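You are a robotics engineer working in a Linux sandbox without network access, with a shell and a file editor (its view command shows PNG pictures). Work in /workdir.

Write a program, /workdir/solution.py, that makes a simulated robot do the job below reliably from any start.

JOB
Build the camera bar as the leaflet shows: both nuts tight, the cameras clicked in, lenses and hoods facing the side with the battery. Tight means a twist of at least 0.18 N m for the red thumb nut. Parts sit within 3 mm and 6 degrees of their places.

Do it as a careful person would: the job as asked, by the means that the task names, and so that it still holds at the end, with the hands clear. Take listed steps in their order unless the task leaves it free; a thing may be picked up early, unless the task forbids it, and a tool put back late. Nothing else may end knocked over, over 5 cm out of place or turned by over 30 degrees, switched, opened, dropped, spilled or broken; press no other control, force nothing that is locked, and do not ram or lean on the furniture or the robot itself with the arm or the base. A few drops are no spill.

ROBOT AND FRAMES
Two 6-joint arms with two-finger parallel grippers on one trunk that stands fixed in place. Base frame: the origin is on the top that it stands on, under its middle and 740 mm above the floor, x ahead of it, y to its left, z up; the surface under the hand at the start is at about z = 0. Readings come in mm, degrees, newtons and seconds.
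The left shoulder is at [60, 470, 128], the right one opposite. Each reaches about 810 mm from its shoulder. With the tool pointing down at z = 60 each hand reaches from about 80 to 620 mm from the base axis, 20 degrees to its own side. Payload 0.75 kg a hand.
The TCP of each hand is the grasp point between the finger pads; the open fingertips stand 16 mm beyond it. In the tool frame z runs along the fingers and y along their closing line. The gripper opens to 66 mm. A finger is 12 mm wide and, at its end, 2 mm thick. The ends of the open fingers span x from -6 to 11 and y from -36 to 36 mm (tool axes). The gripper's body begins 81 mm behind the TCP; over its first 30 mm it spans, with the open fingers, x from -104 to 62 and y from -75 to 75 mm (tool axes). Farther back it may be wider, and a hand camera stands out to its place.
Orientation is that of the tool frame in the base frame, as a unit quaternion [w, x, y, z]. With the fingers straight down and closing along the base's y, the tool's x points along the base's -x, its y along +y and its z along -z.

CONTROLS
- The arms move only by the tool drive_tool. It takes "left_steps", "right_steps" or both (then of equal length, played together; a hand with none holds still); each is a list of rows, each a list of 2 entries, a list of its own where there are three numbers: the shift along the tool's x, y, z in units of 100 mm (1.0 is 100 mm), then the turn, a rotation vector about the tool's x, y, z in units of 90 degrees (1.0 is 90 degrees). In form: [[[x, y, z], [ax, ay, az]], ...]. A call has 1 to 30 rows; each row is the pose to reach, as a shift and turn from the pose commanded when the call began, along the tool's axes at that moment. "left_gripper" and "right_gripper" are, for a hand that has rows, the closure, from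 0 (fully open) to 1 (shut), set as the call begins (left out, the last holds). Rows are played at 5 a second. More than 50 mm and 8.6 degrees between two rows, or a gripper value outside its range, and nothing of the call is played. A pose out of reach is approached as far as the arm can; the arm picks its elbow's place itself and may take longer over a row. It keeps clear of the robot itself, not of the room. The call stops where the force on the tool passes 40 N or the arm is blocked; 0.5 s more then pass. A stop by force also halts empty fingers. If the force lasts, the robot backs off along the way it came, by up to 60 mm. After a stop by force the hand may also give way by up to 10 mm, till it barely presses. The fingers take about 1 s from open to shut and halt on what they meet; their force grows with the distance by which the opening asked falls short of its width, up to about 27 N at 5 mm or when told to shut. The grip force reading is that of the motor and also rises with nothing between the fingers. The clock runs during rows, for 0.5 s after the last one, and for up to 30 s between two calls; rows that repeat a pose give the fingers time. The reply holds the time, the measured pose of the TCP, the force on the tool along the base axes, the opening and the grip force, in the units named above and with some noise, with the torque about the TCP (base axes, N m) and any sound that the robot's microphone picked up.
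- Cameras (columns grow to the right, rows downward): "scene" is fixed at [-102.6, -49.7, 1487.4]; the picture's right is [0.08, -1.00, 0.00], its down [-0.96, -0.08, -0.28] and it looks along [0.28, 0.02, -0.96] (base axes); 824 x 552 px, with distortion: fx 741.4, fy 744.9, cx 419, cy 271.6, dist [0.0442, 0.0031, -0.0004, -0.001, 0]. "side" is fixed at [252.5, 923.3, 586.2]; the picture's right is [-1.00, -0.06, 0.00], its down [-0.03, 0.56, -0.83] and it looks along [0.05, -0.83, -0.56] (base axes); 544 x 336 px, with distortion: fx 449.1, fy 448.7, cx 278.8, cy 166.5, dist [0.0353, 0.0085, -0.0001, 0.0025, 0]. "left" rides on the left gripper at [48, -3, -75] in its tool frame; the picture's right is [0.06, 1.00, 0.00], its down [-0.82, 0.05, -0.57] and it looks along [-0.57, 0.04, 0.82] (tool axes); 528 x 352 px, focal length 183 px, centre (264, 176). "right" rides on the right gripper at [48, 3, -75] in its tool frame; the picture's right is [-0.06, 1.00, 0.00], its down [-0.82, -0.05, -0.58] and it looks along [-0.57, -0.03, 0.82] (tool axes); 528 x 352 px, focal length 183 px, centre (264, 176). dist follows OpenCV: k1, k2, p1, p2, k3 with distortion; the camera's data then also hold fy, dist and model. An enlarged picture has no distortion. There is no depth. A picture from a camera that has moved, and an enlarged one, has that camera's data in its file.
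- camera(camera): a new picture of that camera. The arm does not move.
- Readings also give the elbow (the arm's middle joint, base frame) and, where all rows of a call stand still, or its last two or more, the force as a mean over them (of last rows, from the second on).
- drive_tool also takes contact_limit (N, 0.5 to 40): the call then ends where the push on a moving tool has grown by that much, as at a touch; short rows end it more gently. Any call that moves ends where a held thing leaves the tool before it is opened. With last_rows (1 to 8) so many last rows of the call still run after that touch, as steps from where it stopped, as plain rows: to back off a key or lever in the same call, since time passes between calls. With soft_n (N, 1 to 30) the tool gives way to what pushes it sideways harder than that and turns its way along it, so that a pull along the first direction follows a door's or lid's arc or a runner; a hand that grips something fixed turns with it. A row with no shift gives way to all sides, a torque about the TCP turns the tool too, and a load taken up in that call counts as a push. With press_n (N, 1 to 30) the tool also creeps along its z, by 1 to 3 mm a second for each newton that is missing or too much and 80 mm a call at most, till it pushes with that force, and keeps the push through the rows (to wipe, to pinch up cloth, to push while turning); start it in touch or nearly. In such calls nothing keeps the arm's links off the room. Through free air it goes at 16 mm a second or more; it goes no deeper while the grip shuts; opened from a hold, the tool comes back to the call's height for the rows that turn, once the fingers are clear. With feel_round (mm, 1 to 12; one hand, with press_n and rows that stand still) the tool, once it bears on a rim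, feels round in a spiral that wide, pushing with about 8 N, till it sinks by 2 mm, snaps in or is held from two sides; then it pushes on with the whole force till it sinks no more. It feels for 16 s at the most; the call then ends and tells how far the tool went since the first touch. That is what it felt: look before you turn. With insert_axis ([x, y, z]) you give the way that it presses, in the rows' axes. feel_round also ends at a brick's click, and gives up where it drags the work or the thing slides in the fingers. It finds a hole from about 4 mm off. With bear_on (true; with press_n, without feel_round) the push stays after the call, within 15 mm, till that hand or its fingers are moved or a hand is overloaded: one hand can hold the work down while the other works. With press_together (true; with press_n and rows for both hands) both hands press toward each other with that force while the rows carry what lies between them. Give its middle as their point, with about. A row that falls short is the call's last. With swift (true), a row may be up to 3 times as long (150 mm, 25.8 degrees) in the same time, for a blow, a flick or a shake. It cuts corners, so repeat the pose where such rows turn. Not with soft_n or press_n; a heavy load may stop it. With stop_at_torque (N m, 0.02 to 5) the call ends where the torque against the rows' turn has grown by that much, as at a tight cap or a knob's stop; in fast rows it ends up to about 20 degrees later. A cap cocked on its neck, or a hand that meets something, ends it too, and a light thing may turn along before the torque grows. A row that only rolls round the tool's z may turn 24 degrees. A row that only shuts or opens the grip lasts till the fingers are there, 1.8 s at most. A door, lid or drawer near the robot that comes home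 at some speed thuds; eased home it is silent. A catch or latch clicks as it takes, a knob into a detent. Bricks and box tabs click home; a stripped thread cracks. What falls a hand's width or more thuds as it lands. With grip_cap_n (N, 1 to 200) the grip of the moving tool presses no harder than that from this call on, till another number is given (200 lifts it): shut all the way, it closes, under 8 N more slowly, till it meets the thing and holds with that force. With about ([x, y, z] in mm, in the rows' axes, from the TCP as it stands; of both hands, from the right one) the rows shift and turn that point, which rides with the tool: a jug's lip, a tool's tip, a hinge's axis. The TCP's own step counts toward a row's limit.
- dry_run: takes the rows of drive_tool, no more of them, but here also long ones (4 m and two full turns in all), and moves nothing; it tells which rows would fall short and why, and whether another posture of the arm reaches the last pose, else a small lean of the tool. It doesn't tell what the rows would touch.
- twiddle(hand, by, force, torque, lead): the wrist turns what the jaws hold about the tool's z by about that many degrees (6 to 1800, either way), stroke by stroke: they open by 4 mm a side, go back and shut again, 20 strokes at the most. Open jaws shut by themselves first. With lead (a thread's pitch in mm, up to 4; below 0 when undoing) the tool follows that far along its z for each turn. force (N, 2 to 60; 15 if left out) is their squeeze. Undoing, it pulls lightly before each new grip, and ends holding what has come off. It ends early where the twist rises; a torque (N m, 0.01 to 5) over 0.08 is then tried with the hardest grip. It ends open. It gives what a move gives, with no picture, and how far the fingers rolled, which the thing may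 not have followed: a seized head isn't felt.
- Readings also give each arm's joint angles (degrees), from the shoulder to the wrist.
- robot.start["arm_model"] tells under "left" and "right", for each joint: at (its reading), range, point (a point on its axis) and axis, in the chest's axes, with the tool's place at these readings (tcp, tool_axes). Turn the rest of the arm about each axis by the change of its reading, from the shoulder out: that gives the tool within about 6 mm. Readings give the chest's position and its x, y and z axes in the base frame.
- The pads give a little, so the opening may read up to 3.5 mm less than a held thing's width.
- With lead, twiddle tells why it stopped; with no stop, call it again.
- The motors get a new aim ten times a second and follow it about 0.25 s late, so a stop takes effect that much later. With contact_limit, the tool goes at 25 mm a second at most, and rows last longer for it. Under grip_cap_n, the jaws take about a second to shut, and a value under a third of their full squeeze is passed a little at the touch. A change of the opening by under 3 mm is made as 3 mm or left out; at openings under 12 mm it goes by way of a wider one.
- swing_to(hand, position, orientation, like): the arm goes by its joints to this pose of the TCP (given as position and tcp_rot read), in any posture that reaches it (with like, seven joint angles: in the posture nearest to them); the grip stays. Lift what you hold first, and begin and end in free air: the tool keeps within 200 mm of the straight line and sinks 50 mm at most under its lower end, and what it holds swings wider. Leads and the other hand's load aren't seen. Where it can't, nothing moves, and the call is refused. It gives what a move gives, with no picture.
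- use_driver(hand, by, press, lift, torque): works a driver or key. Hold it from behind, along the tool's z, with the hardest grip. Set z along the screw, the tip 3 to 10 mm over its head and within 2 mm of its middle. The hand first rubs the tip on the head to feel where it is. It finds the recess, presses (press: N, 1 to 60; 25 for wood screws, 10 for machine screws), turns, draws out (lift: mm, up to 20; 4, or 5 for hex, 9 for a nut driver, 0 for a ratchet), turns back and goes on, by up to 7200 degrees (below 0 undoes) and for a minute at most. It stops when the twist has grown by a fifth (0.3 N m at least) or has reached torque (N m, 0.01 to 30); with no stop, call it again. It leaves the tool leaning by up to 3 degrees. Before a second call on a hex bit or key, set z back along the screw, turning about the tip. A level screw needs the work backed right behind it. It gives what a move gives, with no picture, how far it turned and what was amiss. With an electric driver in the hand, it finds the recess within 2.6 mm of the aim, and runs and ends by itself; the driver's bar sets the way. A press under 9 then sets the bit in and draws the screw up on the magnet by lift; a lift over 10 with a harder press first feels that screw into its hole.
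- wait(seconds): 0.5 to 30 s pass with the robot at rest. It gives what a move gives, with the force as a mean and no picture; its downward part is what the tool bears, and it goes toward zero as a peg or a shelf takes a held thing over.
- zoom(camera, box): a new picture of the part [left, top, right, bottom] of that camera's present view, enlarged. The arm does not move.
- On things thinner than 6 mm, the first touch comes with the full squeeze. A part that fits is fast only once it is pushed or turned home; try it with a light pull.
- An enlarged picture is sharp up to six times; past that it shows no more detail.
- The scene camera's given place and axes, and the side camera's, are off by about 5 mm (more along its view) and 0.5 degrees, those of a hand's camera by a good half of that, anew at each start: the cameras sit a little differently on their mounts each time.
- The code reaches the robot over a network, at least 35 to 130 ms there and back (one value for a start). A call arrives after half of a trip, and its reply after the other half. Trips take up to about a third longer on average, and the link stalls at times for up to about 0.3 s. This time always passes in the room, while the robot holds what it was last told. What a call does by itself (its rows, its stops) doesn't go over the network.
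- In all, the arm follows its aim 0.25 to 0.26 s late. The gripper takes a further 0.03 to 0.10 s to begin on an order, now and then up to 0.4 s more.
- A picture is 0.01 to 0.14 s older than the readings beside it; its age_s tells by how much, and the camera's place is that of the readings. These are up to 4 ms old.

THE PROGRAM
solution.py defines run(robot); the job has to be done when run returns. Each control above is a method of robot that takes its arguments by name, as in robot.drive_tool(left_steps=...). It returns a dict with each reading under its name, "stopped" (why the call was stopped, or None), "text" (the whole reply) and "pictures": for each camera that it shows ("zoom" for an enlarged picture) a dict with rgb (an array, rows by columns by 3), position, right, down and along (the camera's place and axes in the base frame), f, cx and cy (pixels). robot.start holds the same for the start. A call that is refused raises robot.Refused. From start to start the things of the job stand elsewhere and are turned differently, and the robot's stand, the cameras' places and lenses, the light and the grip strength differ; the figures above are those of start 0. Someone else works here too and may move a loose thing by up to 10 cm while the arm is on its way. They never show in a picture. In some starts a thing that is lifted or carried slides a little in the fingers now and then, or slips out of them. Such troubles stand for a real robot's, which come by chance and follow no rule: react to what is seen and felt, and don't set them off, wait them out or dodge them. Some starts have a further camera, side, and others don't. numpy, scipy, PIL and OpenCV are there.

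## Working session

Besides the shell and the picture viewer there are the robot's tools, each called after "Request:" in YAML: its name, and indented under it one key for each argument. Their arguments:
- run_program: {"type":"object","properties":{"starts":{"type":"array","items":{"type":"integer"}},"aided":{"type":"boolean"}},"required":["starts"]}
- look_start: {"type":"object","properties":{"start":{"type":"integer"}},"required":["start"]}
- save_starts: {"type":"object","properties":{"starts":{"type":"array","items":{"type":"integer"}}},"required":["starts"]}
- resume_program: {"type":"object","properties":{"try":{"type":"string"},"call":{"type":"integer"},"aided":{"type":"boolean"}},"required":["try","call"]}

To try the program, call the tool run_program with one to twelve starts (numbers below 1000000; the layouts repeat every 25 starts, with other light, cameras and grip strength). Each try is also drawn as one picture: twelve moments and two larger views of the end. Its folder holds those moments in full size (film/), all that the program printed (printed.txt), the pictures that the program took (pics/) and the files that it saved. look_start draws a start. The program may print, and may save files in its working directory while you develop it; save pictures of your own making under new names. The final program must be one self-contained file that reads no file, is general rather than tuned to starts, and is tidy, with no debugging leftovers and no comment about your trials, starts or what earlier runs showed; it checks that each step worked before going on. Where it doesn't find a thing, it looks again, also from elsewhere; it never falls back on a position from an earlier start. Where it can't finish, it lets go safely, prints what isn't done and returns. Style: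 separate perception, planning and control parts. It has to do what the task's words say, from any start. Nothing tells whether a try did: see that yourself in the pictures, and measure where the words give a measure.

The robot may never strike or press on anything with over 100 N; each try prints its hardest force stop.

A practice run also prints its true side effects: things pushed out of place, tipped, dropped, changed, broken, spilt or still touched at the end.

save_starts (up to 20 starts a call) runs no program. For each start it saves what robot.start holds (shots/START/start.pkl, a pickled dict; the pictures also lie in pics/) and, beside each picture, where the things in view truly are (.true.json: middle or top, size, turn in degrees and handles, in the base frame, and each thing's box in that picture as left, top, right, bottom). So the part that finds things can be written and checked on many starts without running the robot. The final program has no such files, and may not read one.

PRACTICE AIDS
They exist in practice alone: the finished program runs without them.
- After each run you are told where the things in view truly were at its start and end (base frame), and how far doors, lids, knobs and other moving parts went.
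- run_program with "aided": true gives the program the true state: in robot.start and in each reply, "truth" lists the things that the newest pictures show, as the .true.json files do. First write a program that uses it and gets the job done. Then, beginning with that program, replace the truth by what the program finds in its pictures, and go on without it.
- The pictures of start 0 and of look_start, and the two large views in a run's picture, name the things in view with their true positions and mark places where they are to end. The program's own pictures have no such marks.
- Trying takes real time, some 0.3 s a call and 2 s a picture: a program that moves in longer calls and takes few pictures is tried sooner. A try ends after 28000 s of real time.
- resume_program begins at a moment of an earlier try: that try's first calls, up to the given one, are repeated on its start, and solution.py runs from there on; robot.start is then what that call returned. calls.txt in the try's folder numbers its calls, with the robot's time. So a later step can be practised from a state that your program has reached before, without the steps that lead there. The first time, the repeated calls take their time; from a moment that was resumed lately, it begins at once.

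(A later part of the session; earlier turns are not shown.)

```bash
cd /workdir; cat src/k_arm.py src/z_job.py; cat dev/off.py; cat dev/build.sh; ls runs/063_start421 runs/063_start421/dumps
```

```text
# ======================================================================================
# CONTROL: the robot and its arms
# ======================================================================================

class Link:
    """Calls the robot, keeps its latest readings and counts the clicks that it hears."""

    def __init__(self, robot):
        self.robot, self.reading, self.clicks = robot, robot.start, 0

    def call(self, control, **arguments):
        try:
            reply = getattr(self.robot, control)(**arguments)
        except self.robot.Refused as refusal:
            raise Mishap(f"{control} was refused ({refusal})") from refusal
        if "left_position" in reply:
            self.reading = reply
        self.clicks += any(sound in reply["text"].partition("heard:")[2] for sound in ("snap", "click"))
        note_call(control, arguments, reply)  # DEV
        return reply


class Arm:
    """Moves one arm to true poses, allowing for its joints' offsets, their sag and their friction."""

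    OPEN = 66.0
    # By how much each joint's aim leads it while it moves down (first row) and up (second row) its scale,
    # with the wrist 400 mm out, and what each further mm adds to that.
    LAG = np.array([[-0.16, -2.27, -0.75, -0.12, -0.27, -0.2], [0.12, -0.15, 0.05, 0.15, 0.2, 0.14]])
    SAG = np.array([[0, -0.0048, 0, 0, 0, 0], [0, -0.0015, 0, 0, 0, 0]])
    STILL = np.array([0.015, 0.05, 0.03, 0.05, 0.05, 0.1])

    def __init__(self, hand, link, calibration):
        self.hand, self.link, self.calibration = hand, link, calibration
        self.nominal, self.kinematics = calibration.nominal[hand], calibration.kinematics[hand]
        self.mount = inverse(self.read_pose) @ View(link.reading["pictures"][hand]).read
        self.aim, self.lag, self.synced = self.read_pose, self.LAG.copy(), False
        self.thing, self.grasp = None, None

    def value(self, name):
        return self.link.reading[f"{self.hand}_{name}"]

    @property
    def read_joints(self):
        return self.nominal.joints(self.link.reading)

    @property
    def read_pose(self):
        return self.nominal.forward(self.read_joints)

    @property
    def joints(self):
        return self.read_joints + self.calibration.offsets(self.hand)

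    @property
    def pose(self):
        return self.kinematics.forward(self.joints)

    @property
    def force(self):
        return np.array(self.value("wrist_force"))

    @property
    def opening(self):
        return self.grasp.width if self.thing else self.value("width")

    @property
    def holds(self):
        return self.value("width") > self.grasp.width - 5

    @property
    def in_hand(self):
        """The boxes that ride on the tool."""
        boxes = gripper_boxes(self.opening)
        return Boxes.join(boxes, self.thing.kind.boxes.at(inverse(self.grasp.pose))) if self.thing else boxes

    @property
    def body(self):
        return Boxes.join(self.kinematics.body(self.joints, self.in_hand), self.kinematics.base())

    def play(self, poses, opening=None, **options):
        """Commands these poses, as they would be read, one to a row; tells why it stopped, if it did."""
        if opening is not None:
            options[self.hand + "_gripper"] = float(np.clip(1 - opening / self.OPEN, 0, 1))
        for first in range(0, len(poses), 30):
            batch = poses[first:first + 30]
            steps = [inverse(self.aim) @ pose for pose in batch]
            rows = [[(step[:3, 3] / 100).tolist(), (rotation_vector(step) / 90).tolist()] for step in steps]
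            reply = self.link.call("drive_tool", **{self.hand + "_steps": rows}, **options)
            self.aim = batch[-1]
            if reply["stopped"] or "out of reach" in reply["text"]:
                self.aim, self.synced = self.read_pose if reply["stopped"] else self.resting_aim, False
                return reply["stopped"] or "a pose is out of reach"
        return None

    def rows(self, aims, pace):
        """Poses through the aims for the joints, at most pace mm apart, with a gentle start and end."""
        fine = np.vstack([np.linspace(a, b, 20, endpoint=False) for a, b in zip(aims, aims[1:])] + [aims[-1]])
        poses = self.nominal.forward(fine)
        shifts = np.linalg.norm(np.diff(poses[:, :3, 3], axis=0), axis=1)
        turns = np.degrees(Rotation.from_matrix(poses[1:, :3, :3] @ poses[:-1, :3, :3].transpose(0, 2, 1)).magnitude())
        swings = np.abs(np.diff(fine, axis=0)).max(axis=1)
        efforts = np.max([shifts / pace, turns / min(7.5, pace / 4), swings / 10.0], axis=0)
        length = np.r_[0, np.cumsum(efforts + 1e-9)]
        count = int(np.ceil(length[-1]))
        strides = np.minimum(1, 0.4 * np.minimum(np.arange(count + 2) + 1, np.arange(count + 2)[::-1] + 1))
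        marks = np.cumsum(strides) / strides.sum() * length[-1] if count > 1 else length[-1:]
        return list(self.nominal.forward(np.column_stack([np.interp(marks, length, column) for column in fine.T])))

    def lag_at(self, joints):
        return self.lag + self.SAG * (self.nominal.out(joints) - 400)

    def follow(self, stretches, pace=40.0, opening=None, free=True, **options):
        """Goes through runs of true joint angles, slowing between the runs; each joint's aim leads by its lag."""
        offsets, rows = self.calibration.offsets(self.hand), []
        here, aim = self.read_joints, self.nominal.solve(self.aim)
        for stretch in stretches:
            aims, before = [aim], here
            for there in np.atleast_2d(stretch) - offsets:
                rising, moving = there > here, np.abs(there - here) > self.STILL
                aims += [np.where(moving, end + rising.choose(self.lag_at(end)), aim) for end in (here, there)]
                before, here, aim = here, np.where(moving, there, here), aims[-1]
            rows += self.rows(aims, pace)
        stopped = self.play(rows + rows[-1:] * 2, opening, **options)
        if free and not stopped and self.synced:
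            self.learn_lag(here - before)
        return stopped

    def learn_lag(self, move):
        """Notes how far behind its aim each joint has come to rest after its last move."""
        lag = self.nominal.solve(self.aim) - self.read_joints
        note_lag(self.read_joints, move, lag)  # DEV
        moved = np.array([-move, move]) > self.STILL
        learnt = self.lag + 0.25 * moved * (lag - self.lag_at(self.read_joints))
        self.lag = np.clip(learnt, self.LAG - 0.6, self.LAG + 0.6)

    def line(self, *targets, pace=14.0, **options):
        """Goes straight from one true pose to the next."""
        stretches = []
        for start, target in zip((self.pose,) + targets, targets):
            twist = twist_between(start, target)
            count = int(max(np.linalg.norm(twist[:3]) / 15, np.linalg.norm(twist[3:]) / 5)) + 1
            poses = [nudged(start, twist * (k + 1) / count) for k in range(count)]
            stretches.append(self.kinematics.solve(np.array(poses)))
        return self.follow(stretches, pace, **options)

    def settle(self, target, point, within=0.6, slack=2.5, tries=6):
        """Corrects the hand till a point of it is right over where the target has it, up to slack mm off in height.

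        Small misses are left to the waist and the wrist, which have far less friction than shoulder and elbow.
        """
        light, weights = [0, 3, 4, 5], np.array([1.0, 1.0, 0.1, 0.3, 0.3, 1.5])
        for _ in range(tries):
            here, goal = self.pose @ shift(*point), self.joints
            miss = twist_between(here, target @ shift(*point))
            log("   settle", miss)  # DEV
            if abs(miss[2]) > slack or np.hypot(*miss[3:5]) > 1.3:
                goal = self.kinematics.solve(target)
            elif np.hypot(*miss[:2]) > within or abs(miss[5]) > within:
                jacobian = self.kinematics.jacobian(goal, point)[:, light] * weights[:, None]
                goal[light] += np.linalg.solve(jacobian.T @ jacobian + 0.02 * np.eye(4), jacobian.T @ (miss * weights))
            else:
                return
            if self.follow([goal], 14.0):
                raise Mishap("the hand met something")

    def grip(self, opening, force=200.0):
        """Opens or shuts the fingers where they are, with no more than that force, and tells their opening."""
        self.play([self.aim] * 4, opening, grip_cap_n=force)
        return self.value("width")

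    @property
    def resting_aim(self):
        """The aim that just bears the arm's weight where it is, so that its joints do not creep."""
        return self.nominal.forward(self.read_joints + self.lag_at(self.read_joints).mean(axis=0))

    def rest(self):
        self.play([self.resting_aim])

    def swing(self, aim):
        """Goes by the joints to an aim, which is exactly known from then on, if the robot will."""
        quaternion = np.roll(Rotation.from_matrix(aim[:3, :3]).as_quat(), 1)
        posture = np.insert(self.nominal.solve(aim) * self.nominal.senses, 2, 0.0)
        with contextlib.suppress(Mishap):
            reply = self.link.call("swing_to", hand=self.hand, position=aim[:3, 3].tolist(),
                                   orientation=quaternion.tolist(), like=posture.tolist())
            self.aim, self.synced = self.read_pose if reply["stopped"] else aim, not reply["stopped"]

    def sync(self):
        """Gives the arm an aim that is exactly known, at which it rests where it is."""
        if not self.synced:
            self.aim = self.resting_aim
            self.swing(self.aim)

    def unstretch(self):
        """Bends and lifts an arm that is all but straight; rows could fold its elbow the wrong way."""
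        bend = 32 - self.read_joints[2]
        if bend > 13:
            self.swing(self.nominal.forward(self.read_joints + (0, -bend / 2 - 5, bend, 0, 3.5 - bend / 2, 0)))

    def press(self, *forces):
        """Pushes straight down with one force after the other, till something clicks, and eases off again.

        The joints give way aside under a push; each next one makes up for that.
        """
        clicks, start, aim = self.link.clicks, self.pose, self.aim
        down = (start[:3, :3].T @ -Z).tolist()
        for force in forces:
            drift = np.clip(twist_between(start, self.pose) * (1, 1, 0, 1, 1, 1), -4, 4)
            if self.play([nudged(self.aim, -drift)] * 8, press_n=force, insert_axis=down):
                return
            log("  pressed", force, twist_between(start, self.pose), self.force)  # DEV
            if self.link.clicks > clicks:
                break
        self.play([aim] * 8, press_n=1, insert_axis=down)
        log("  eased", twist_between(start, self.pose), self.force)  # DEV
        self.synced = False
        self.sync()
        log("  synced", self.synced, self.pose[:3, 3], self.force)  # DEV


# ======================================================================================
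# THE JOB
# ======================================================================================

class Job:
    """Works through the leaflet."""

    TRIES = 12

    def __init__(self, robot):
        self.link = Link(robot)
        calibration = Calibration(robot.start)
        self.world = World(calibration.kinematics)
        self.arms = {hand: Arm(hand, self.link, calibration) for hand in HANDS}
        self.mover = Mover(self.world, self.arms)
        self.scout = Scout(self.world, calibration, Eyes(self.link, calibration, self.arms), self.mover)
        self.handler = Handler(self.world, self.mover, self.scout)
        self.fitter = Fitter(self.world, self.scout, self.handler)

    def build(self):
        self.persist(self.look_round)
        while self.world.next_step:
            self.persist(self.take_step)
            if not self.world.next_step:
                self.persist(lambda: self.scout.search(PARTS))

    def look_round(self):
        self.scout.calibrate()
        self.scout.search([TRAY] + PARTS)

    def take_step(self):
        step = self.world.next_step
        checkpoint(step.kind.name)  # DEV
        self.handler.clear_way(step)
        if step.thing is None and not self.fitter.adopt(step):
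            arm, end = self.handler.fetch(step)
            self.fitter.fit(arm, step, end)
        if not step.fast:
            self.fitter.make_fast(step)

    def persist(self, action):
        """Tries an action till it works, with the hands drawn back and a fresh look after each mishap."""
        for attempt in range(self.TRIES):
            try:
                if attempt:
                    self.recover()
                action()
                self.world.shunned.clear()
                return
            except (Mishap, ValueError) as mishap:
                print(f"Trying again: {mishap}.")
                log("MISHAP", mishap, _tb.format_exc() if isinstance(mishap, ValueError) else "")  # DEV
        raise Failure("no try has worked")

    def recover(self):
        self.handler.recover()
        if self.world.surveyed:
            self.scout.search(PARTS)

    def give_up(self, reason):
        """Puts down what the hands hold, draws them clear and tells what is left to do."""
        left = [step.kind.name for step in self.world.steps if not step.fast]
        print(f"Stopped: {reason}. Not built in: {', '.join(left) or 'nothing'}.")
        log("NOT DONE", reason, _tb.format_exc()[-900:])  # DEV
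        for arm in sorted(self.arms.values(), key=lambda arm: arm.thing is not None):
            with contextlib.suppress(Mishap):
                self.handler.back_off(arm)
                if arm.thing:
                    self.handler.unload(arm)
                self.mover.park(arm)


def run(robot):
    job = Job(robot)
    job = dev_begin(job)  # DEV
    try:
        job.build()
    except Exception as trouble:
        job.give_up(trouble)
"""offline helpers: exec(open('/workdir/dev/off.py').read())"""
import glob, json, pickle, sys, os, types
os.environ['OMP_NUM_THREADS']='1'
for _f in sorted(glob.glob('/workdir/src/*.py'))+['/workdir/dev/harness.py']: exec(compile(open(_f).read(),_f,'exec'),globals())
def log(*a):
    if VERBOSE: print(*map(_fmt,a))
VERBOSE=True
def keep_picture(*a): pass
def load(path):
    _DEV['robot']=None
    n,job,extra=_U(open(path,'rb')).load(); _DEV['job']=job
    return job,extra
def pic(path):
    d=json.load(open(path[:-4]+'.json')); d['rgb']=cv2.imread(path)[:,:,::-1].copy(); return d
def draw(view,items,scale=2,gamma=0.6):
    im=cv2.resize((255*(view.image[:,:,::-1]/255.)**gamma).astype(np.uint8),None,fx=scale,fy=scale,interpolation=cv2.INTER_CUBIC)
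    for k,(shape,pose) in enumerate(items):
        c=Contour(view,shape,pose,[it for j,it in enumerate(items) if j!=k])
        for p,h in zip(c.pixels,c.half):
            a=((p-h*0.5+0.5)*scale-0.5)*16; b=((p+h*0.5+0.5)*scale-0.5)*16
            cv2.line(im,tuple(int(x) for x in a),tuple(int(x) for x in b),((0,255,0),(255,0,255))[k%2],1,cv2.LINE_AA,4)
    return im
#!/bin/bash
# build.sh [json options] : development build ; build.sh final : without the DEV lines
cd /workdir
if [ "$1" = final ]; then cat src/*.py | grep -v '# DEV$' > solution.py
else echo "${1:-{\}}" > dev/options.json; cat src/*.py dev/harness.py > solution.py; fi
python3 -m py_compile solution.py && wc -l solution.py
runs/063_start421:
calls.txt
dbg
dumps
film
film.png
lags.txt
log.txt
pics
printed.txt
replies.txt
solution.py
state

runs/063_start421/dumps:
0134_all.pkl
0165_hood.pkl
```

```bash
cd /workdir; cat dev/s62.py; cat dev/harness.py | head -150; ls runs/063_start421/state; grep -n "COLOURS" -A8 src/b_parts.py src/c_vision.py | head -80; grep -n "def tints" -A10 src/*.py
```

```text
def script(job, extra):
    _os.makedirs('dumps', exist_ok=True)
    job.scout.clear_view()
    views = [job.scout.eyes.table()]
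    job.world.missed[HOOD] = np.array([177., -190, 14]); hood = min(job.world.of(HOOD), key=lambda t: np.linalg.norm(t.middle - (177, -190, 14)))
    dump('all', views=views)
    job.world.things.remove(hood)
    for view in itertools.islice(job.scout.hand_views(), 8): views.append(view)
    dump('hood', views=views); checkpoint('end')


# ---- development harness ----
import io as _io, os as _os, pickle as _pickle, time as _time, json as _json, traceback as _tb
np.set_printoptions(precision=2, suppress=True, linewidth=200)
_DEV = {"calls": 0, "job": None, "t0": _time.time(), "pics": 0}
_OPT = _json.load(open('/workdir/dev/options.json'))
def _fmt(a):
    if isinstance(a, (float, np.floating)): return '%.2f' % a
    if isinstance(a, tuple): return '(' + ' '.join(_fmt(x) for x in a) + ')'
    if isinstance(a, np.ndarray): return '[' + ' '.join('%g' % round(float(x), 2) for x in a.ravel()) + ']'
    return str(a)
class Halt(BaseException): pass
def log(*a):
    with open('log.txt', 'a') as f: print('%4d' % _DEV["calls"], *map(_fmt, a), file=f)
def note_call(control, arguments, reply):
    _DEV["calls"] += 1
    lines = [l for l in reply["text"].split('\n') if 'sound' in l.lower() or 'heard' in l.lower() or 'microphone' in l.lower()]
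    if reply.get("stopped") or lines: log('    !', control, reply.get("stopped"), lines)
    with open('replies.txt', 'a') as f: print(_DEV["calls"], control, {k: v for k, v in arguments.items() if 'steps' not in k}, '\n   ', reply["text"].replace('\n', ' | '), file=f)
def note_lag(q, move, lag):
    with open('lags.txt', 'a') as f: print(*np.r_[q, move, lag].round(3), file=f)
def extra_text(reply):
    return ' | '.join(l for l in reply["text"].split('\n') if not l.startswith(('left_', 'right_', 'chest', 'left joints', 'right joints')))
def describe(t):
    if t is None: return None
    return '%s cost %.1f %s tilt %s/%d end %s w %g' % (t.hand, t.cost, 'last' if t.last else 'relay', '-' if t.start is None else int(tilt_between((t.start @ t.grasp.pose)[:3, 2], -Z)), tilt_between((t.end @ t.grasp.pose)[:3, 2], -Z), _fmt(t.end[:3, 3].round()), t.grasp.width)
def pack(view):
    return dict(vars(view), image=view.image.round().clip(0, 255).astype(np.uint8), blockers=[(s.corners, p) for s, p in view.blockers])
def unpack(d):
    view = View.__new__(View); vars(view).update(d); view.image = d["image"].astype(np.float32); view.blockers = []
    for corners, p in d["blockers"]:
        s = Shape()
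        for c in corners: s.solid(c)
        view.blockers.append((s, p))
    return view
def dump(tag, **items):
    _os.makedirs('dumps', exist_ok=True)
    things = [(t.kind.name, t.pose, t in _DEV["job"].world.built) for t in _DEV["job"].world.things]
    items = {k: [pack(v) for v in x] if k == "views" else x for k, x in items.items()}
    _pickle.dump(dict(items, things=things), open('dumps/%04d_%s.pkl' % (_DEV["calls"], tag), 'wb'))
def keep_picture(view, items, tag):
    if not _OPT.get("pictures", True): return
    if tag in _OPT.get("views", ()):
        _os.makedirs('views', exist_ok=True); d = dict(vars(view), image=view.image.round().astype(np.uint8), blockers=[(s.corners, p) for s, p in view.blockers])
        _pickle.dump((d, [(next((k.name for k in PARTS + [FOOT] if k.shape is s), None), p) for s, p in items]), open('views/%04d_%s.pkl' % (_DEV["calls"], tag), 'wb'))
    im = (255 * (np.clip(view.image[:, :, ::-1], 0, 255) / 255.) ** 0.7).astype(np.uint8).copy()
    for k, (shape, pose) in enumerate(items):
        c = Contour(view, shape, pose, [it for j, it in enumerate(items) if j != k])
        for p, h in zip(c.pixels, c.half):
            cv2.line(im, tuple(int(x) for x in (p - 0.4 * h) * 16), tuple(int(x) for x in (p + 0.4 * h) * 16), ((0, 255, 0), (255, 0, 255))[k % 2], 1, cv2.LINE_AA, 4)
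    _os.makedirs('dbg', exist_ok=True); cv2.imwrite('dbg/%04d_%s.jpg' % (_DEV["calls"], tag), im)
class _P(_pickle.Pickler):
    def persistent_id(self, o):
        if o is _DEV.get("robot"): return "robot"
        return self.names.get(id(o))
class _U(_pickle.Unpickler):
    def persistent_load(self, n): return _DEV["robot"] if n == "robot" else globals()[n]
def checkpoint(tag, extra=None):
    job = _DEV["job"]; log('== checkpoint', tag, 'sim %.0f s, real %.0f s, cpu %.0f s' % (job.link.reading["time"], _time.time() - _DEV["t0"], _time.process_time()))
    job.scout.calibration.sightings = []
    _os.makedirs('state', exist_ok=True)
    with open('state/%d.pkl' % _DEV["calls"], 'wb') as f:
        p = _P(f); p.names = {id(v): k for k, v in globals().items() if isinstance(v, (type, Kind)) and (isinstance(v, Kind) or v.__module__ == __name__)}
        keep = vars(job).pop("look_round", None); p.dump((_DEV["calls"], job, extra))
        if keep: job.look_round = keep
    if tag == _OPT.get("stop"): raise Halt()
def dev_begin(job):
    _DEV["robot"] = job.link.robot
    if job.link.reading.get("time", 1) > 0.5 or "left_position" not in job.link.reading: raise SystemExit
    _DEV["job"] = job
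    return job
_run = run
def run(robot):
    _DEV["robot"] = robot
    if robot.start.get("time", 1) < 0.5:
        if _OPT.get("fresh"):
            job = dev_begin(Job(robot)); job.persist(job.look_round); checkpoint("surveyed")
            exec(open(_OPT["fresh"]).read(), globals()); script(job, None); return
        with contextlib.suppress(Halt): _run(robot)
        return
    paths = _OPT["resume"] if isinstance(_OPT["resume"], list) else [_OPT["resume"]]
    _DEV["path"] = min(paths, key=lambda p: np.abs(np.subtract(_U(open(p, 'rb')).load()[1].link.reading["left_joint angles"], robot.start["left_joint angles"])).sum() + abs(_U(open(p, 'rb')).load()[1].link.reading["time"] - robot.start["time"]))
    _DEV["calls"], job, extra = _U(open(_DEV["path"], 'rb')).load(); _DEV["job"] = job
    for old, new in zip(job.world.steps, leaflet_steps()):
        for k, v in vars(new).items():
            if k not in ("thing", "carriers", "fast") and (k not in vars(old) or k in ("place", "depth", "entry", "snug", "lean", "proud", "gate")): setattr(old, k, v)
    for s in job.world.steps:
        if "fast" not in vars(s): s.fast = s.thing is not None
        vars(s).setdefault("turns", 0.0)
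    for o, k, v in ((job.world, "doubted", []), (job.world, "shunned", []), (job.link, "clicks", 0), (job.handler, "intent", None), (job.handler, "fumbles", 0), (job.fitter, "hold", (None, None, None)), (job.world, "far", 720.0), (job.mover, "trails", dict.fromkeys(HANDS, ()))): vars(o).setdefault(k, v)
    job.look_round = lambda: None
    if not isinstance(vars(job.world).get("missed"), dict): job.world.missed = {}
    for t in job.world.things: vars(t).setdefault('vetted', True); vars(t).setdefault('familiar', True)
    for t in job.world.things: t.pose = frame(Rotation.from_matrix(t.pose[:3, :3]).as_matrix(), t.pose[:3, 3])
    for arm in job.arms.values(): arm.synced = False
    try:
        if _OPT.get("script"): exec(open(_OPT["script"]).read(), globals()); script(job, extra)
        else: job.build()
    except Halt: pass
    except (Failure, Mishap) as trouble: job.give_up(trouble)

if _OPT.get("skip_nudge"):
    _lay_flat, _skipped = Fitter.lay_flat, set()
    def _lay(self, arm, kind, held):
        if kind in (RECORDER, BATTERY) and kind not in _skipped:
            _skipped.add(kind); log("SABOTAGE", kind.name)
            if kind is BATTERY: arm.grip(58.0)
        else: _lay_flat(self, arm, kind, held)
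    Fitter.lay_flat = _lay


if _OPT.get("drop_at_place"):
    _enter, _dropped, _rnd = Fitter.enter, set(), np.random.default_rng(_OPT["drop_at_place"])
    def _e(self, arm, step):
        if step.kind not in _dropped and step.kind.name in _OPT.get("kinds", [step.kind.name]):
            _dropped.add(step.kind)
            tool = self.line_up(arm, step); point = apply(inverse(arm.grasp.pose), (0, 0, 0))
            self.handler.move(arm, shift(z=step.depth + 5) @ tool, pace=7)
            arm.settle(shift(z=step.depth + 4.5) @ tool, point)
            arm.grip(arm.grasp.opening)
            self.handler.move(arm, arm.pose @ shift(z=-22), pace=7)
            log("SABOTAGE", step.kind.name)
            arm.grasp.pose = arm.grasp.pose @ shift(z=-22)
            raise Mishap("sabotage")
        return _enter(self, arm, step)
    Fitter.enter = _e
123.pkl
165.pkl
src/b_parts.py:117:COLOURS = {"grey": (0.0, 0.0, 0.13, -9), "dark": (0.0, 0.02, 0.13, -9), "white": (0.0, 0.0, 0.11, 0.35),
src/b_parts.py-118-           "metal": (0.0, 0.03, 0.11, 0.3), "cork": (0.1, -0.17, 0.13, -9), "orange": (0.52, -0.68, 0.24, -9),
src/b_parts.py-119-           "red": (0.75, -0.1, 0.36, -9), "blue": (-0.52, 0.6, 0.36, -9), "green": (-0.48, -0.22, 0.27, -9)}
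src/b_parts.py-120-# The ranges of redness, blueness and lightness against what is round it that a colour has in a hand's close view.
src/b_parts.py-121-ANY, GREYISH = (-9, 9), ((-0.2, 0.27), (-0.35, 0.25))
src/b_parts.py:122:CLOSE_COLOURS = {"dark": (*GREYISH, (-9, 0.3)), "white": (*GREYISH, (0, 9)), "metal": (*GREYISH, (0.05, 9)),
src/b_parts.py-123-                 "orange": ((0.3, 9), (-9, -0.35), ANY), "red": ((0.33, 9), (-0.55, 9), ANY),
src/b_parts.py-124-                 "green": ((-9, -0.05), (-9, 0), ANY), "blue": ((-9, 0.1), (-0.15, 9), ANY)}
src/b_parts.py-125-
src/b_parts.py-126-
src/b_parts.py-127-class Kind:
src/b_parts.py-128-    """A kind of thing: its looks, the turns that leave it the same, how it can lie and the room it takes.
src/b_parts.py-129-
src/b_parts.py-130-    rests names the ways to lie, so many usual ones first; spans are its boxes' corners, if one box is too coarse.
--
src/c_vision.py:374:    return all(low < value < high for value, (low, high) in zip(seen, CLOSE_COLOURS[kind.colour]))
src/c_vision.py-375-
src/c_vision.py-376-
src/c_vision.py-377-def shows(view, kind, fit):
src/c_vision.py-378-    """Whether a fit is good enough to be a thing of its kind; a knurled nut may be told by its redness instead."""
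src/c_vision.py-379-    if kind is not NUT or fit.score > 0.62:
src/c_vision.py-380-        return fit.score > 0.5
src/c_vision.py-381-    redness, body = tints(view.image)[..., 0], view.silhouette(kind.shape, fit.pose, -2) & view.unblocked(0)
src/c_vision.py-382-    return fit.score > 0.2 and body.any() and (redness[body] > np.percentile(redness, 20) + 0.3).mean() > 0.7
--
src/c_vision.py:399:    blue = np.r_[unit(COLOURS["blue"][:2]), 0.0]
src/c_vision.py-400-    log("   label", np.percentile(body @ blue, 80) - label @ blue, label[:, 2] - np.percentile(body[:, 2], 20))  # DEV
src/c_vision.py-401-    if np.median(label @ blue) > np.percentile(body @ blue, 80) - 0.25:
src/c_vision.py-402-        return -1
src/c_vision.py-403-    return int(np.median(label[:, 2]) > np.percentile(body[:, 2], 20) + 0.3)
src/c_vision.py-404-
src/c_vision.py-405-
src/c_vision.py-406-def lens_vote(view, pose, others):
src/c_vision.py-407-    """1 if a view shows a camera's lenses darker than nearly all round them, -1 if it shows none there, else 0."""
src/c_vision.py:354:def tints(image):
src/c_vision.py-355-    """Redness, blueness and lightness on a logarithmic scale."""
src/c_vision.py-356-    red, green, blue = np.moveaxis(np.log(image + 4.0), -1, 0)
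src/c_vision.py-357-    return np.stack([red - green, blue - green, (red + green + blue) / 3], axis=-1)
src/c_vision.py-358-
src/c_vision.py-359-
src/c_vision.py-360-def colour_bearer(kind, pose):
src/c_vision.py-361-    """The shape that shows a kind's colour; the sides of a standing upright only mirror what is round it."""
src/c_vision.py-362-    return Shape().block((-10, -10, 99), (10, 10, 100)) if kind is UPRIGHT and pose[2, 2] > 0.9 else kind.shape
src/c_vision.py-363-
src/c_vision.py-364-
--
src/c_vision.py:385:def tints_on_face(view, pose, points, normal, others):
src/c_vision.py-386-    """The tints at those points of a face that a view shows from well in front, with nothing in their way."""
src/c_vision.py-387-    points = apply(pose, points + normal)
src/c_vision.py-388-    pixels, depth = view.project(points)
src/c_vision.py-389-    facing = unit(view.pose[:3, 3] - points) @ (pose[:3, :3] @ normal) > 0.3
src/c_vision.py-390-    return tints(view.sample(pixels))[facing & (depth > 0) & view.inside(pixels, 3) & ~view.hidden(points, others)]
src/c_vision.py-391-
src/c_vision.py-392-
src/c_vision.py-393-def label_vote(view, pose, others):
src/c_vision.py-394-    """1 if a view shows the label where a battery at a pose has it, -1 if it shows the blue body there, else 0."""
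src/c_vision.py-395-    label = tints_on_face(view, pose, BATTERY.spots[:, 0], Y, others)
```

```bash
cd /workdir; cat src/c_vision.py | sed -n 1,441p
```

```text
# ======================================================================================
# PERCEPTION: pictures and the edges in them
# ======================================================================================

class View:
    """One picture without distortion, with the camera's pose as it is read and as it is believed."""

    def __init__(self, picture):
        rgb = np.ascontiguousarray(picture["rgb"])
        self.focal = np.array([picture["f"], picture.get("fy", picture["f"])], float)
        self.centre = np.array([picture["cx"], picture["cy"]], float) - 0.5
        if np.any(picture.get("dist", 0)):
            matrix = np.array([[self.focal[0], 0, self.centre[0]], [0, self.focal[1], self.centre[1]], [0, 0, 1]])
            rgb = cv2.undistort(rgb, matrix, np.array(picture["dist"], float))
        self.image = cv2.GaussianBlur(rgb.astype(np.float32), (0, 0), 0.6)
        self.size = np.array(rgb.shape[1::-1])
        axes = np.column_stack([picture["right"], picture["down"], picture["along"]])
        self.read = frame(Rotation.from_matrix(axes).as_matrix(), picture["position"])
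        self.pose, self.blockers, self.camera, self.joints, self.tool = self.read, [], None, None, None

    def around(self, point, radius, pixel):
        """The part of the picture within a radius of a point, scaled so that a pixel is that many mm there."""
        middle, depth = self.project(point)
        scale = min(depth / self.focal[0] / pixel, 1.5)
        part, half = copy.copy(self), int(radius * self.focal[0] * scale / depth)
        low = np.maximum(middle * scale - half, 0).round()
        part.size = np.maximum(np.minimum(middle * scale + half, self.size * scale) - low, 8).astype(int)
        part.focal, part.centre = self.focal * scale, self.centre * scale - low
        matrix = np.column_stack([np.eye(2) * scale, -low])
        part.image = cv2.warpAffine(self.image, matrix, tuple(part.size), borderMode=cv2.BORDER_REPLICATE)
        return part

    def silhouette(self, shape, pose, grow=0):
        """The mask of the pixels that a shape covers, grown or shrunk by some pixels."""
        mask = np.zeros(self.size[::-1], np.uint8)
        for corners in shape.corners:
            pixels, depth = self.project(apply(pose, corners))
            if depth.min() > 5:
                cv2.fillConvexPoly(mask, cv2.convexHull(np.clip(pixels, -2e4, 2e4).round().astype(np.int32)), 1)
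        disc = cv2.getStructuringElement(cv2.MORPH_ELLIPSE, (2 * abs(grow) + 1,) * 2)
        return (cv2.dilate if grow > 0 else cv2.erode)(mask, disc) > 0

    def unblocked(self, margin):
        """The mask of the pixels that are clear of the view's blockers."""
        free = np.ones(self.size[::-1], bool)
        for shape, pose in self.blockers:
            free &= ~self.silhouette(shape, pose, margin)
        return free

    def project(self, points):
        local = apply(inverse(self.pose), points)
        depth = np.maximum(local[..., 2:], 1e-3)
        return local[..., :2] / depth * self.focal + self.centre, local[..., 2]

    def inside(self, pixels, margin=0):
        return np.all((pixels >= margin) & (pixels <= self.size - 1 - margin), axis=-1)

    def rays(self, pixels):
        flat = (np.asarray(pixels, float) - self.centre) / self.focal
        return np.concatenate([flat, np.ones_like(flat[..., :1])], axis=-1) @ self.pose[:3, :3].T

    def on_level(self, pixels, z):
        """Where the pixels' rays meet the level z."""
        rays, eye = self.rays(pixels), self.pose[:3, 3]
        return eye + rays * ((z - eye[2]) / rays[..., 2:])

    def hidden(self, points, others):
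        """Which points are behind one of the (shape, pose) pairs or behind the view's own blockers."""
        hidden = np.zeros(len(points), bool)
        for shape, pose in itertools.chain(others, self.blockers):
            back = inverse(pose)
            hidden |= shape.hides(apply(back, self.pose[:3, 3]), apply(back, points))
        return hidden

    def sample(self, pixels, image=None):
        pixels = np.asarray(pixels, np.float32)
        flat = pixels.reshape(-1, 2)
        padded = np.resize(flat, ((len(flat) // 1024 + 1) * 1024, 2)).reshape(-1, 1024, 2)
        image = self.image if image is None else image
        values = cv2.remap(image, padded, None, cv2.INTER_LINEAR, borderMode=cv2.BORDER_REPLICATE)
        return values.reshape((-1,) + image.shape[2:])[:len(flat)].reshape(pixels.shape[:-1] + image.shape[2:])


class Contour:
    """Short pieces of the edges that a view shows of a shape at a pose."""

    def __init__(self, view, shape, pose, others=(), spacing=11.0):
        table = shape.edges
        ends = [view.project(apply(pose, table[:, k:k + 3])) for k in (0, 3)]
        near = np.maximum(np.minimum(ends[0][1], ends[1][1]), 25.0)
        length = np.linalg.norm(table[:, 3:6] - table[:, :3], axis=1)
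        span = np.minimum(np.linalg.norm(ends[1][0] - ends[0][0], axis=1), 2 * length * view.focal[0] / near)
        counts = np.clip(np.round(span / spacing), 1, 80).astype(int)
        index = np.repeat(np.arange(len(table)), counts)
        share = (np.concatenate([np.arange(n) for n in counts]) + 0.5) / counts[index]
        self.index, self.share = index, share
        eye = apply(inverse(pose), view.pose[:3, 3])
        points, outward, weight = self.locate(table, eye)
        step = (table[index, 3:6] - table[index, :3]) / counts[index, None] * 0.4
        pixels, depth = view.project(apply(pose, points))
        keep = (weight > 0) & (depth > 20) & view.inside(pixels, 3)
        for offset in (-1, 1):
            probe = (points + 0.35 * outward + offset * step)[keep]
            keep[keep] = ~(shape.hides(eye, probe) | view.hidden(apply(pose, probe), others))
        half = (view.project(apply(pose, points + step))[0] - view.project(apply(pose, points - step))[0]) / 2
        size = np.linalg.norm(half, axis=1)
        keep &= size > 0.3
        self.index, self.share, self.points = index[keep], share[keep], points[keep]
        self.pixels, self.half = pixels[keep], half[keep]
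        self.normal = unit(self.half[:, ::-1] * (1, -1))
        self.weight = weight[keep] * np.minimum(size[keep] / (0.4 * spacing), 1.0)
        self.offsets = self.strengths = None

    def locate(self, table, eye):
        """The pieces' middles as the eye sees them, the way out of the shape there, and their weights."""
        row = table[self.index]
        along = unit(row[:, 3:6] - row[:, :3])
        axis = row[:, :3] + self.share[:, None] * (row[:, 3:6] - row[:, :3])
        n1, n2, radius = row[:, 6:9], row[:, 9:12], row[:, 12]
        sight = eye - axis
        rod = ~n1.any(axis=1)
        seen1, seen2 = (n1 * sight).sum(1) > radius, (n2 * sight).sum(1) > radius
        across = sight - along * (sight * along).sum(1, keepdims=True)
        side = unit(np.cross(along, across))
        side *= np.where(rod, np.where(np.arange(len(row)) % 2, 1, -1), np.sign((side * (n1 + n2)).sum(1)))[:, None]
        lean = np.clip(radius / np.maximum(np.linalg.norm(across, axis=1), 1e-6), 0, 0.9)[:, None]
        tangent = side * np.sqrt(1 - lean ** 2) + unit(across) * lean
        crease = (seen1 & seen2) | ((radius == 0) & ~rod)
        outward = np.where(crease[:, None], unit(n1 + n2), tangent)
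        weight = row[:, 13] * (rod | seen1 | seen2) / np.where(crease, 1 + radius ** 2, 1)
        return axis + radius[:, None] * outward, outward, weight

    def search(self, view, reach, keep=3):
        """Finds the few strongest steps of colour across each piece, within reach pixels."""
        steps = np.arange(-reach - 1.5, reach + 1.6, 0.75)
        lines = self.pixels[:, None] + np.linspace(-1, 1, 5)[:, None] * self.half[:, None]
        profile = view.sample(lines[:, :, None] + steps[:, None] * self.normal[:, None, None]).mean(axis=1)
        change = profile[:, 2:] - profile[:, :-2]
        grey = change.mean(axis=2, keepdims=True)
        slope = np.sqrt(grey[..., 0] ** 2 + 1.5 * ((change - grey) ** 2).sum(axis=2))
        before, here, after = slope[:, :-2], slope[:, 1:-1], slope[:, 2:]
        where = steps[2:-2] + 0.75 * 0.5 * (before - after) / np.minimum(before - 2 * here + after, -1e-6)
        contrast = here / (np.sqrt(profile[:, 2:-2].mean(axis=2) + 10.0) * 0.9)
        strength = np.where((here > before) & (here >= after), contrast ** 2 / (1 + contrast ** 2), 0.0)
        best = np.argsort(-strength, axis=1)[:, :keep]
        self.strengths = np.take_along_axis(strength, best, 1)
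        self.offsets = np.where(self.strengths > 0, np.take_along_axis(where, best, 1), 1e3)
        return self

    def match(self, view, pose, blur):
        """How far each piece lies from its step in pixels, and how sure that match is (0 to 1)."""
        moved = ((view.project(apply(pose, self.points))[0] - self.pixels) * self.normal).sum(1)
        apart = self.offsets - moved[:, None]
        odds = self.strengths * np.exp(-0.5 * (apart / blur) ** 2)
        total = odds.sum(1)
        return (odds * apart).sum(1) / (total + 1e-12), total / (total + 0.12)

    def rows(self, view, pose, pivot):
        """How the pieces move across their edges, in pixels, with a twist of the shape about the pivot."""
        world = apply(pose, self.points)
        local = apply(inverse(view.pose), world)
        scaled = self.normal * view.focal / local[:, 2:]
        gradient = np.column_stack([scaled, -(scaled * local[:, :2]).sum(1) / local[:, 2]]) @ view.pose[:3, :3].T
        return np.hstack([gradient, np.radians(np.cross(world - pivot, gradient))])


class EdgeMap:
    """How strong an edge of each of eight directions is near each pixel of an image."""

    def __init__(self, image, slack):
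        image = cv2.GaussianBlur(image, (0, 0), 0.3 + 0.15 * slack)
        grey = image.mean(axis=2, keepdims=True)
        channels = np.concatenate([grey, 1.2 * (image - grey)], axis=2)
        scale = (1.0 + 0.15 * slack) / (np.sqrt(grey + 10.0) * 0.9 * 8 / 1.5)
        gx, gy = (cv2.Sobel(channels, cv2.CV_32F, *order) * scale for order in ((1, 0), (0, 1)))
        xx, xy, yy = (cv2.GaussianBlur((a * b).sum(axis=2), (0, 0), 0.8) for a, b in ((gx, gx), (gx, gy), (gy, gy)))
        disc = cv2.getStructuringElement(cv2.MORPH_ELLIPSE, (2 * int(slack) + 1,) * 2)
        layers = []
        for angle in np.arange(8) * np.pi / 8:
            c, s = np.cos(angle), np.sin(angle)
            across, along = c * c * xx + 2 * c * s * xy + s * s * yy, s * s * xx - 2 * c * s * xy + c * c * yy
            energy = np.maximum(across - 4 * along, 0)
            layer = cv2.GaussianBlur(cv2.dilate(energy / (0.6 + energy), disc), (0, 0), 0.3 + 0.4 * slack)
            layers.append(layer - 0.5 * cv2.blur(layer, (8 * int(slack) + 9,) * 2))
        self.layers = np.pad(np.stack(layers).astype(np.float32), ((0, 0), (1, 1), (1, 1)))

    def score(self, pixels, normals, weights):
        """The mean response of pieces at pixels (placings, pieces, 2) with these normals and weights."""
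        layer = np.round(np.arctan2(normals[..., 1], normals[..., 0]) * 8 / np.pi).astype(int) % 8
        u = np.clip(np.round(pixels[..., 0]).astype(int) + 1, 0, self.layers.shape[2] - 1)
        v = np.clip(np.round(pixels[..., 1]).astype(int) + 1, 0, self.layers.shape[1] - 1)
        return self.layers[layer, v, u] @ weights / weights.sum()


def likely_poses(view, shape, pose, covariance, others=(), count=6, slack=3):
    """Tries many poses drawn from the covariance of a twist and returns the few that suit the edges best."""
    contour = Contour(view, shape, pose, others)
    if len(contour.points) < 5:
        return [pose]
    random = np.random.default_rng(0)
    chosen = random.permutation(len(contour.points))[:140]
    values, vectors = np.linalg.eigh(covariance)
    draws = random.standard_normal((12000, 6)) * 1.3
    twists = draws @ (vectors * np.sqrt(np.maximum(values, 0))).T
    spins = Rotation.from_rotvec(twists[:, 3:], degrees=True).as_matrix()
    spun = (contour.points[chosen] @ pose[:3, :3].T) @ spins.transpose(0, 2, 1)
    pixels = view.project(spun + (pose[:3, 3] + twists[:, :3])[:, None])[0]
    scores = EdgeMap(view.image, slack).score(pixels, contour.normal[chosen], contour.weight[chosen])
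    found = []
    for k in np.argsort(-scores)[:400]:
        if all(np.abs(pixels[k] - pixels[j]).mean() > 0.7 * slack for j in found):
            found.append(k)
            if len(found) == count:
                break
    return [nudged(pose, twists[k]) for k in found]


class Fit:
    """The pose near a guess at which a shape's edges lie best on those in some views.

    score is the share of the edges that is found, seen their length in pieces, merit what speaks for the pose
    against other ways to lie, surprise its squared distance from the guess in standard deviations, credit the
    score less a toll for that, and information the inverse covariance of its twist from the pictures alone.
    """

    def __init__(self, views, shape, guess, doubt, others=(), reaches=(6, 4, 3, 2), start=None):
        self.pose, prior = guess if start is None else start, np.linalg.inv(doubt)
        for reach in reaches:
            contours = [(view, Contour(view, shape, self.pose, others).search(view, reach)) for view in views]
            for blur in reach * np.array([0.6, 0.45, 0.35, 0.3]):
                self.information, pull = np.eye(6) * 1e-6, -prior @ twist_between(guess, self.pose)
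                for view, contour in contours:
                    apart, sure = contour.match(view, self.pose, blur)
                    rows = contour.rows(view, self.pose, self.pose[:3, 3])
                    weighted = rows.T * (sure * contour.weight / blur ** 2)
                    self.information, pull = self.information + weighted @ rows, pull + weighted @ apart
                self.pose = nudged(self.pose, np.linalg.solve(self.information + prior, pull))
        self.seen = sum(contour.weight.sum() for _, contour in contours)
        self.score = sum(c.match(view, self.pose, 0.7)[1] @ c.weight for view, c in contours) / (self.seen + 2.0)
        self.doubt, self.merit = np.linalg.inv(self.information + prior), self.seen * (self.score - 0.45)
        moved = twist_between(guess, self.pose)
        self.surprise = min(moved @ prior @ moved, 50.0)
        self.credit = self.score - 0.004 * self.surprise

    @classmethod
    def anywhere(cls, view, shape, guess, doubt, others=(), count=6):
        """The best fit within the whole of the doubt, which may be many pixels wide."""
        starts = [guess] + likely_poses(view, shape, guess, doubt, others, count)
        return max((cls([view], shape, guess, doubt, others, (5, 3, 2), start) for start in starts),
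                   key=lambda fit: fit.credit)

    @classmethod
    def closely(cls, views, shape, guess, doubt, others=()):
        """The best fit in a wide view, the first one, refined with closer views."""
        rough = cls.anywhere(views[0], shape, guess, doubt, others)
        starts = [rough.pose] + [guess] * int(rough.surprise > 6)
        return max((cls(views, shape, guess, doubt, others, start=start) for start in starts),
                   key=lambda fit: fit.credit)


class Lie:
    """How a loose thing lies in some views: the fit of its shape, and whether that is flat on its level or askew.

    expected tells that it lies much as it was guessed to.
    """

    FLAT = doubt_of(4.0, 4.0, 0.6, 0.25, 0.25, 4.0)
    ASKEW = doubt_of(4.0, 4.0, 6.0, 10.0, 10.0, 6.0)

    def __init__(self, views, kind, guess, flat, others):
        self.views, self.kind, self.others, self.flat, self.expected = views, kind, others, flat, True
        self.fit = Fit.closely(views, kind.shape, guess, self.FLAT if flat else self.ASKEW / 4, others)

    def reconsider(self, level):
        """Tries all ways in which the thing could lie there, and takes one that suits clearly better."""
        base = np.r_[apply(self.fit.pose, self.kind.middle)[:2], level]
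        for flat, doubt in ((True, self.FLAT), (False, self.ASKEW)):
            starts = self.likely_ways(base, flat)[:14]
            rough = [Fit(self.views[:1], self.kind.shape, start, doubt, self.others, (7, 5, 3, 2)) for start in starts]
            fits = [Fit(self.views, self.kind.shape, starts[k], doubt, self.others, start=rough[k].pose)
                    for k in np.argsort([-fit.merit for fit in rough])[:5]]
            best = max(fits, key=lambda fit: fit.merit, default=self.fit)
            log("  reconsidered", flat, self.fit.score, self.fit.merit, best.score, best.merit, best.pose[2, :3])  # DEV
            if best.merit > self.fit.merit + (1.5 + 0.02 * best.seen) * (-1 if flat and not self.flat else 1):
                self.fit, self.flat, self.expected = best, flat, False
        if self.kind in ENDS:
            end, length = ENDS[self.kind]
            fits = [Fit(self.views, self.kind.shape, pose, self.FLAT / 4, self.others)
                    for pose in (self.fit.pose, self.fit.pose @ shift(z=length) @ turn(0, 180))]
            ends = [Fit(self.views, end, fit.pose, self.FLAT / 25, (), (4, 2)) for fit in fits]
            merits = [fit.seen * (fit.score - 0.27) for fit in ends]
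            log("  ends", fits[0].score, fits[1].score, *merits)  # DEV
            if fits[1].score > fits[0].score - 0.15 and merits[1] > merits[0] + 0.5:
                self.fit = fits[1]

    def convinces(self, familiar):
        """Whether the thing is there; as many a box suits some way to lie, a new one has to show its colour too."""
        view, kind, fit = self.views[-1], self.kind, self.fit
        if familiar and self.expected:
            return shows(view, kind, fit)
        return fit.score > (0.45 if kind is NUT else 0.6) and coloured(view, kind, fit.pose) and self.has_own_edges()

    def has_own_edges(self):
        """Whether the close view shows the thing's edges also where known things have none."""
        view = self.views[-1]
        contour = Contour(view, self.kind.shape, self.fit.pose, self.others).search(view, 2)
        weight = contour.weight.copy()
        for shape, pose in self.others:
            known = Contour(view, shape, pose, spacing=6.0).pixels
            weight[np.linalg.norm(contour.pixels[:, None] - known, axis=-1).min(axis=1, initial=np.inf) < 8] = 0.0
        share = contour.match(view, self.fit.pose, 1.0)[1] @ weight / (weight.sum() + 2.0)
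        log("   own edges", share, weight.sum())  # DEV
        return share > (0.3 if self.kind is NUT else 0.45)

    def likely_ways(self, base, flat):
        """For each way to lie and each half turn, the pose near a point that suits the wide view, the best first."""
        view, kind, random = self.views[0], self.kind, np.random.default_rng(0)
        edges, reach = EdgeMap(view.image, 3), min(10 + kind.size.max() / 7, 28)
        slides = np.array(list(itertools.product(*[np.arange(-reach, reach, 2.5)] * 2, (0,) if flat else (0, 12))))
        leans = [np.eye(4)] + [turn(axis, angle) for axis in (0, 1) for angle in (-22, 22, 45) if not flat]
        found = []
        for rest, lean, yaws in itertools.product(kind.rests, leans, np.arange(0, 360, 10).reshape(2, -1)):
            tried = []
            for spin in (turn(2, yaw) @ lean @ LYING[rest] for yaw in yaws):
                pose = shift(*base + kind.height(spin) / 2 * Z) @ spin @ shift(*-kind.middle)
                contour = Contour(view, kind.shape, pose, self.others)
                some = random.permutation(len(contour.points))[:50]
                if len(some) > 5:
                    pixels = view.project(apply(pose, contour.points[some]) + slides[:, None])[0]
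                    scores = edges.score(pixels, contour.normal[some], contour.weight[some])
                    tried.append((scores.max(), shift(*slides[scores.argmax()]) @ pose))
            found += sorted(tried, key=lambda entry: -entry[0])[:1]
        return [pose for _, pose in sorted(found, key=lambda entry: -entry[0])]


def fit_pinched(views, kind, guess, pinch, others):
    """The fit of a thing between the finger pads, where it can slide along them and turn about their closing line."""
    def fit_near(pose, slide, swing):
        lever = np.eye(6)
        lever[:3, 3:] = np.radians(np.cross(np.eye(3), pose[:3, 3] - pinch[:3, 3])).T
        doubt = lever @ doubt_in(pinch, slide, 0.8, slide, 0.7, swing, 0.7) @ lever.T
        return Fit.closely(views, kind.shape, pose, doubt, others)

    fit = fit_near(guess, 2.0, 3.0)
    if fit.score > 0.64:
        return fit
    swung = [pinch @ turn(1, angle) @ inverse(pinch) @ guess for angle in (-36, -18, 0, 18, 36)]
    slid = max((fit_near(pose, 9.0, 7.0) for pose in swung), key=lambda fit: fit.merit)
    log("  slid?", fit.score, slid.score, slid.seen, twist_between(guess, slid.pose))  # DEV
    return slid if slid.score > max(fit.score + 0.08, 0.62) else fit


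def tints(image):
    """Redness, blueness and lightness on a logarithmic scale."""
    red, green, blue = np.moveaxis(np.log(image + 4.0), -1, 0)
    return np.stack([red - green, blue - green, (red + green + blue) / 3], axis=-1)


def colour_bearer(kind, pose):
    """The shape that shows a kind's colour; the sides of a standing upright only mirror what is round it."""
    return Shape().block((-10, -10, 99), (10, 10, 100)) if kind is UPRIGHT and pose[2, 2] > 0.9 else kind.shape


def coloured(view, kind, pose):
    """Whether what a view shows within a kind's outline could be its colour."""
    tint, free = tints(view.image), view.unblocked(0)
    body = tint[view.silhouette(colour_bearer(kind, pose), pose, -2) & free]
    ring = tint[view.silhouette(kind.shape, pose, 22) & ~view.silhouette(kind.shape, pose, 4) & free]
    if not len(body) or not len(ring):
        return False
    seen = np.median(body, axis=0) - Z * np.median(ring[:, 2])
    log("   colour", seen)  # DEV
    return all(low < value < high for value, (low, high) in zip(seen, CLOSE_COLOURS[kind.colour]))


def shows(view, kind, fit):
    """Whether a fit is good enough to be a thing of its kind; a knurled nut may be told by its redness instead."""
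    if kind is not NUT or fit.score > 0.62:
        return fit.score > 0.5
    redness, body = tints(view.image)[..., 0], view.silhouette(kind.shape, fit.pose, -2) & view.unblocked(0)
    return fit.score > 0.2 and body.any() and (redness[body] > np.percentile(redness, 20) + 0.3).mean() > 0.7


def tints_on_face(view, pose, points, normal, others):
    """The tints at those points of a face that a view shows from well in front, with nothing in their way."""
    points = apply(pose, points + normal)
    pixels, depth = view.project(points)
    facing = unit(view.pose[:3, 3] - points) @ (pose[:3, :3] @ normal) > 0.3
    return tints(view.sample(pixels))[facing & (depth > 0) & view.inside(pixels, 3) & ~view.hidden(points, others)]


def label_vote(view, pose, others):
    """1 if a view shows the label where a battery at a pose has it, -1 if it shows the blue body there, else 0."""
    label = tints_on_face(view, pose, BATTERY.spots[:, 0], Y, others)
    body = tints(view.image[view.silhouette(BATTERY.shape, pose, -1)])
    if len(label) < 2 or not len(body):
        return 0
    blue = np.r_[unit(COLOURS["blue"][:2]), 0.0]
    log("   label", np.percentile(body @ blue, 80) - label @ blue, label[:, 2] - np.percentile(body[:, 2], 20))  # DEV
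    if np.median(label @ blue) > np.percentile(body @ blue, 80) - 0.25:
        return -1
    return int(np.median(label[:, 2]) > np.percentile(body[:, 2], 20) + 0.3)


def lens_vote(view, pose, others):
    """1 if a view shows a camera's lenses darker than nearly all round them, -1 if it shows none there, else 0."""
    circle, contrasts = np.array([turn(1, angle)[:3, 0] for angle in range(0, 360, 30)]), []
    for x, z, radius in LENSES:
        inner, outer = (tints_on_face(view, pose, (x, -14, z) + size * circle, -Y, others)[:, 2]
                        for size in (0.4 * radius, radius + 2.5))
        if min(len(inner), len(outer)) > 6:
            contrasts.append(np.percentile(outer, 30) - np.median(inner))
    log("   lenses", np.array(contrasts)) if contrasts else None  # DEV
    return int(np.median(contrasts) > 0.33) - int(np.median(contrasts) < 0.17) if len(contrasts) > 1 else 0


def wall_votes(view, pose):
    """For each lookalike of a hood, 1 if the view shows its back wall, -1 if it shows the background there, else 0.

    The shade inside a hood is reddish too, but far darker than a wall.
    """
    tint, free, votes = tints(cv2.GaussianBlur(view.image, (0, 0), 1.0)), view.unblocked(2), np.zeros(2)
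    inner, outer = ([view.silhouette(HOOD.shape, pose @ alike, grow) for alike in HOOD.lookalikes] for grow in (-3, 3))
    for k in (0, 1):
        wall, roof = inner[k] & ~outer[1 - k] & free, inner[0] & inner[1] & free
        beside = (cv2.dilate(wall.astype(np.uint8), np.ones((41, 41))) > 0) & ~outer[0] & ~outer[1] & free
        if min(wall.sum(), roof.sum(), beside.sum()) > 400:
            own, body = (np.median(tint[part, 0]) - np.median(tint[beside, 0]) for part in (wall, roof))
            shade = np.median(tint[roof, 2]) - np.median(tint[wall, 2])
            log("   wall", k, wall.sum(), own, body, shade)  # DEV
            votes[k] = (body > 0.15) * (int(own > 0.7 * body and shade < 1.5) - int(own < 0.35 * body))
    return votes


def votes_in(view, kind, pose, others=()):
    """How well each of a kind's lookalikes suits a view."""
    if kind is HOOD:
        return wall_votes(view, pose)
    vote = {CAMERA: lens_vote, BATTERY: label_vote}.get(kind)
    return np.array([vote(view, pose @ alike, others) if vote else 0 for alike in kind.lookalikes], float)
```

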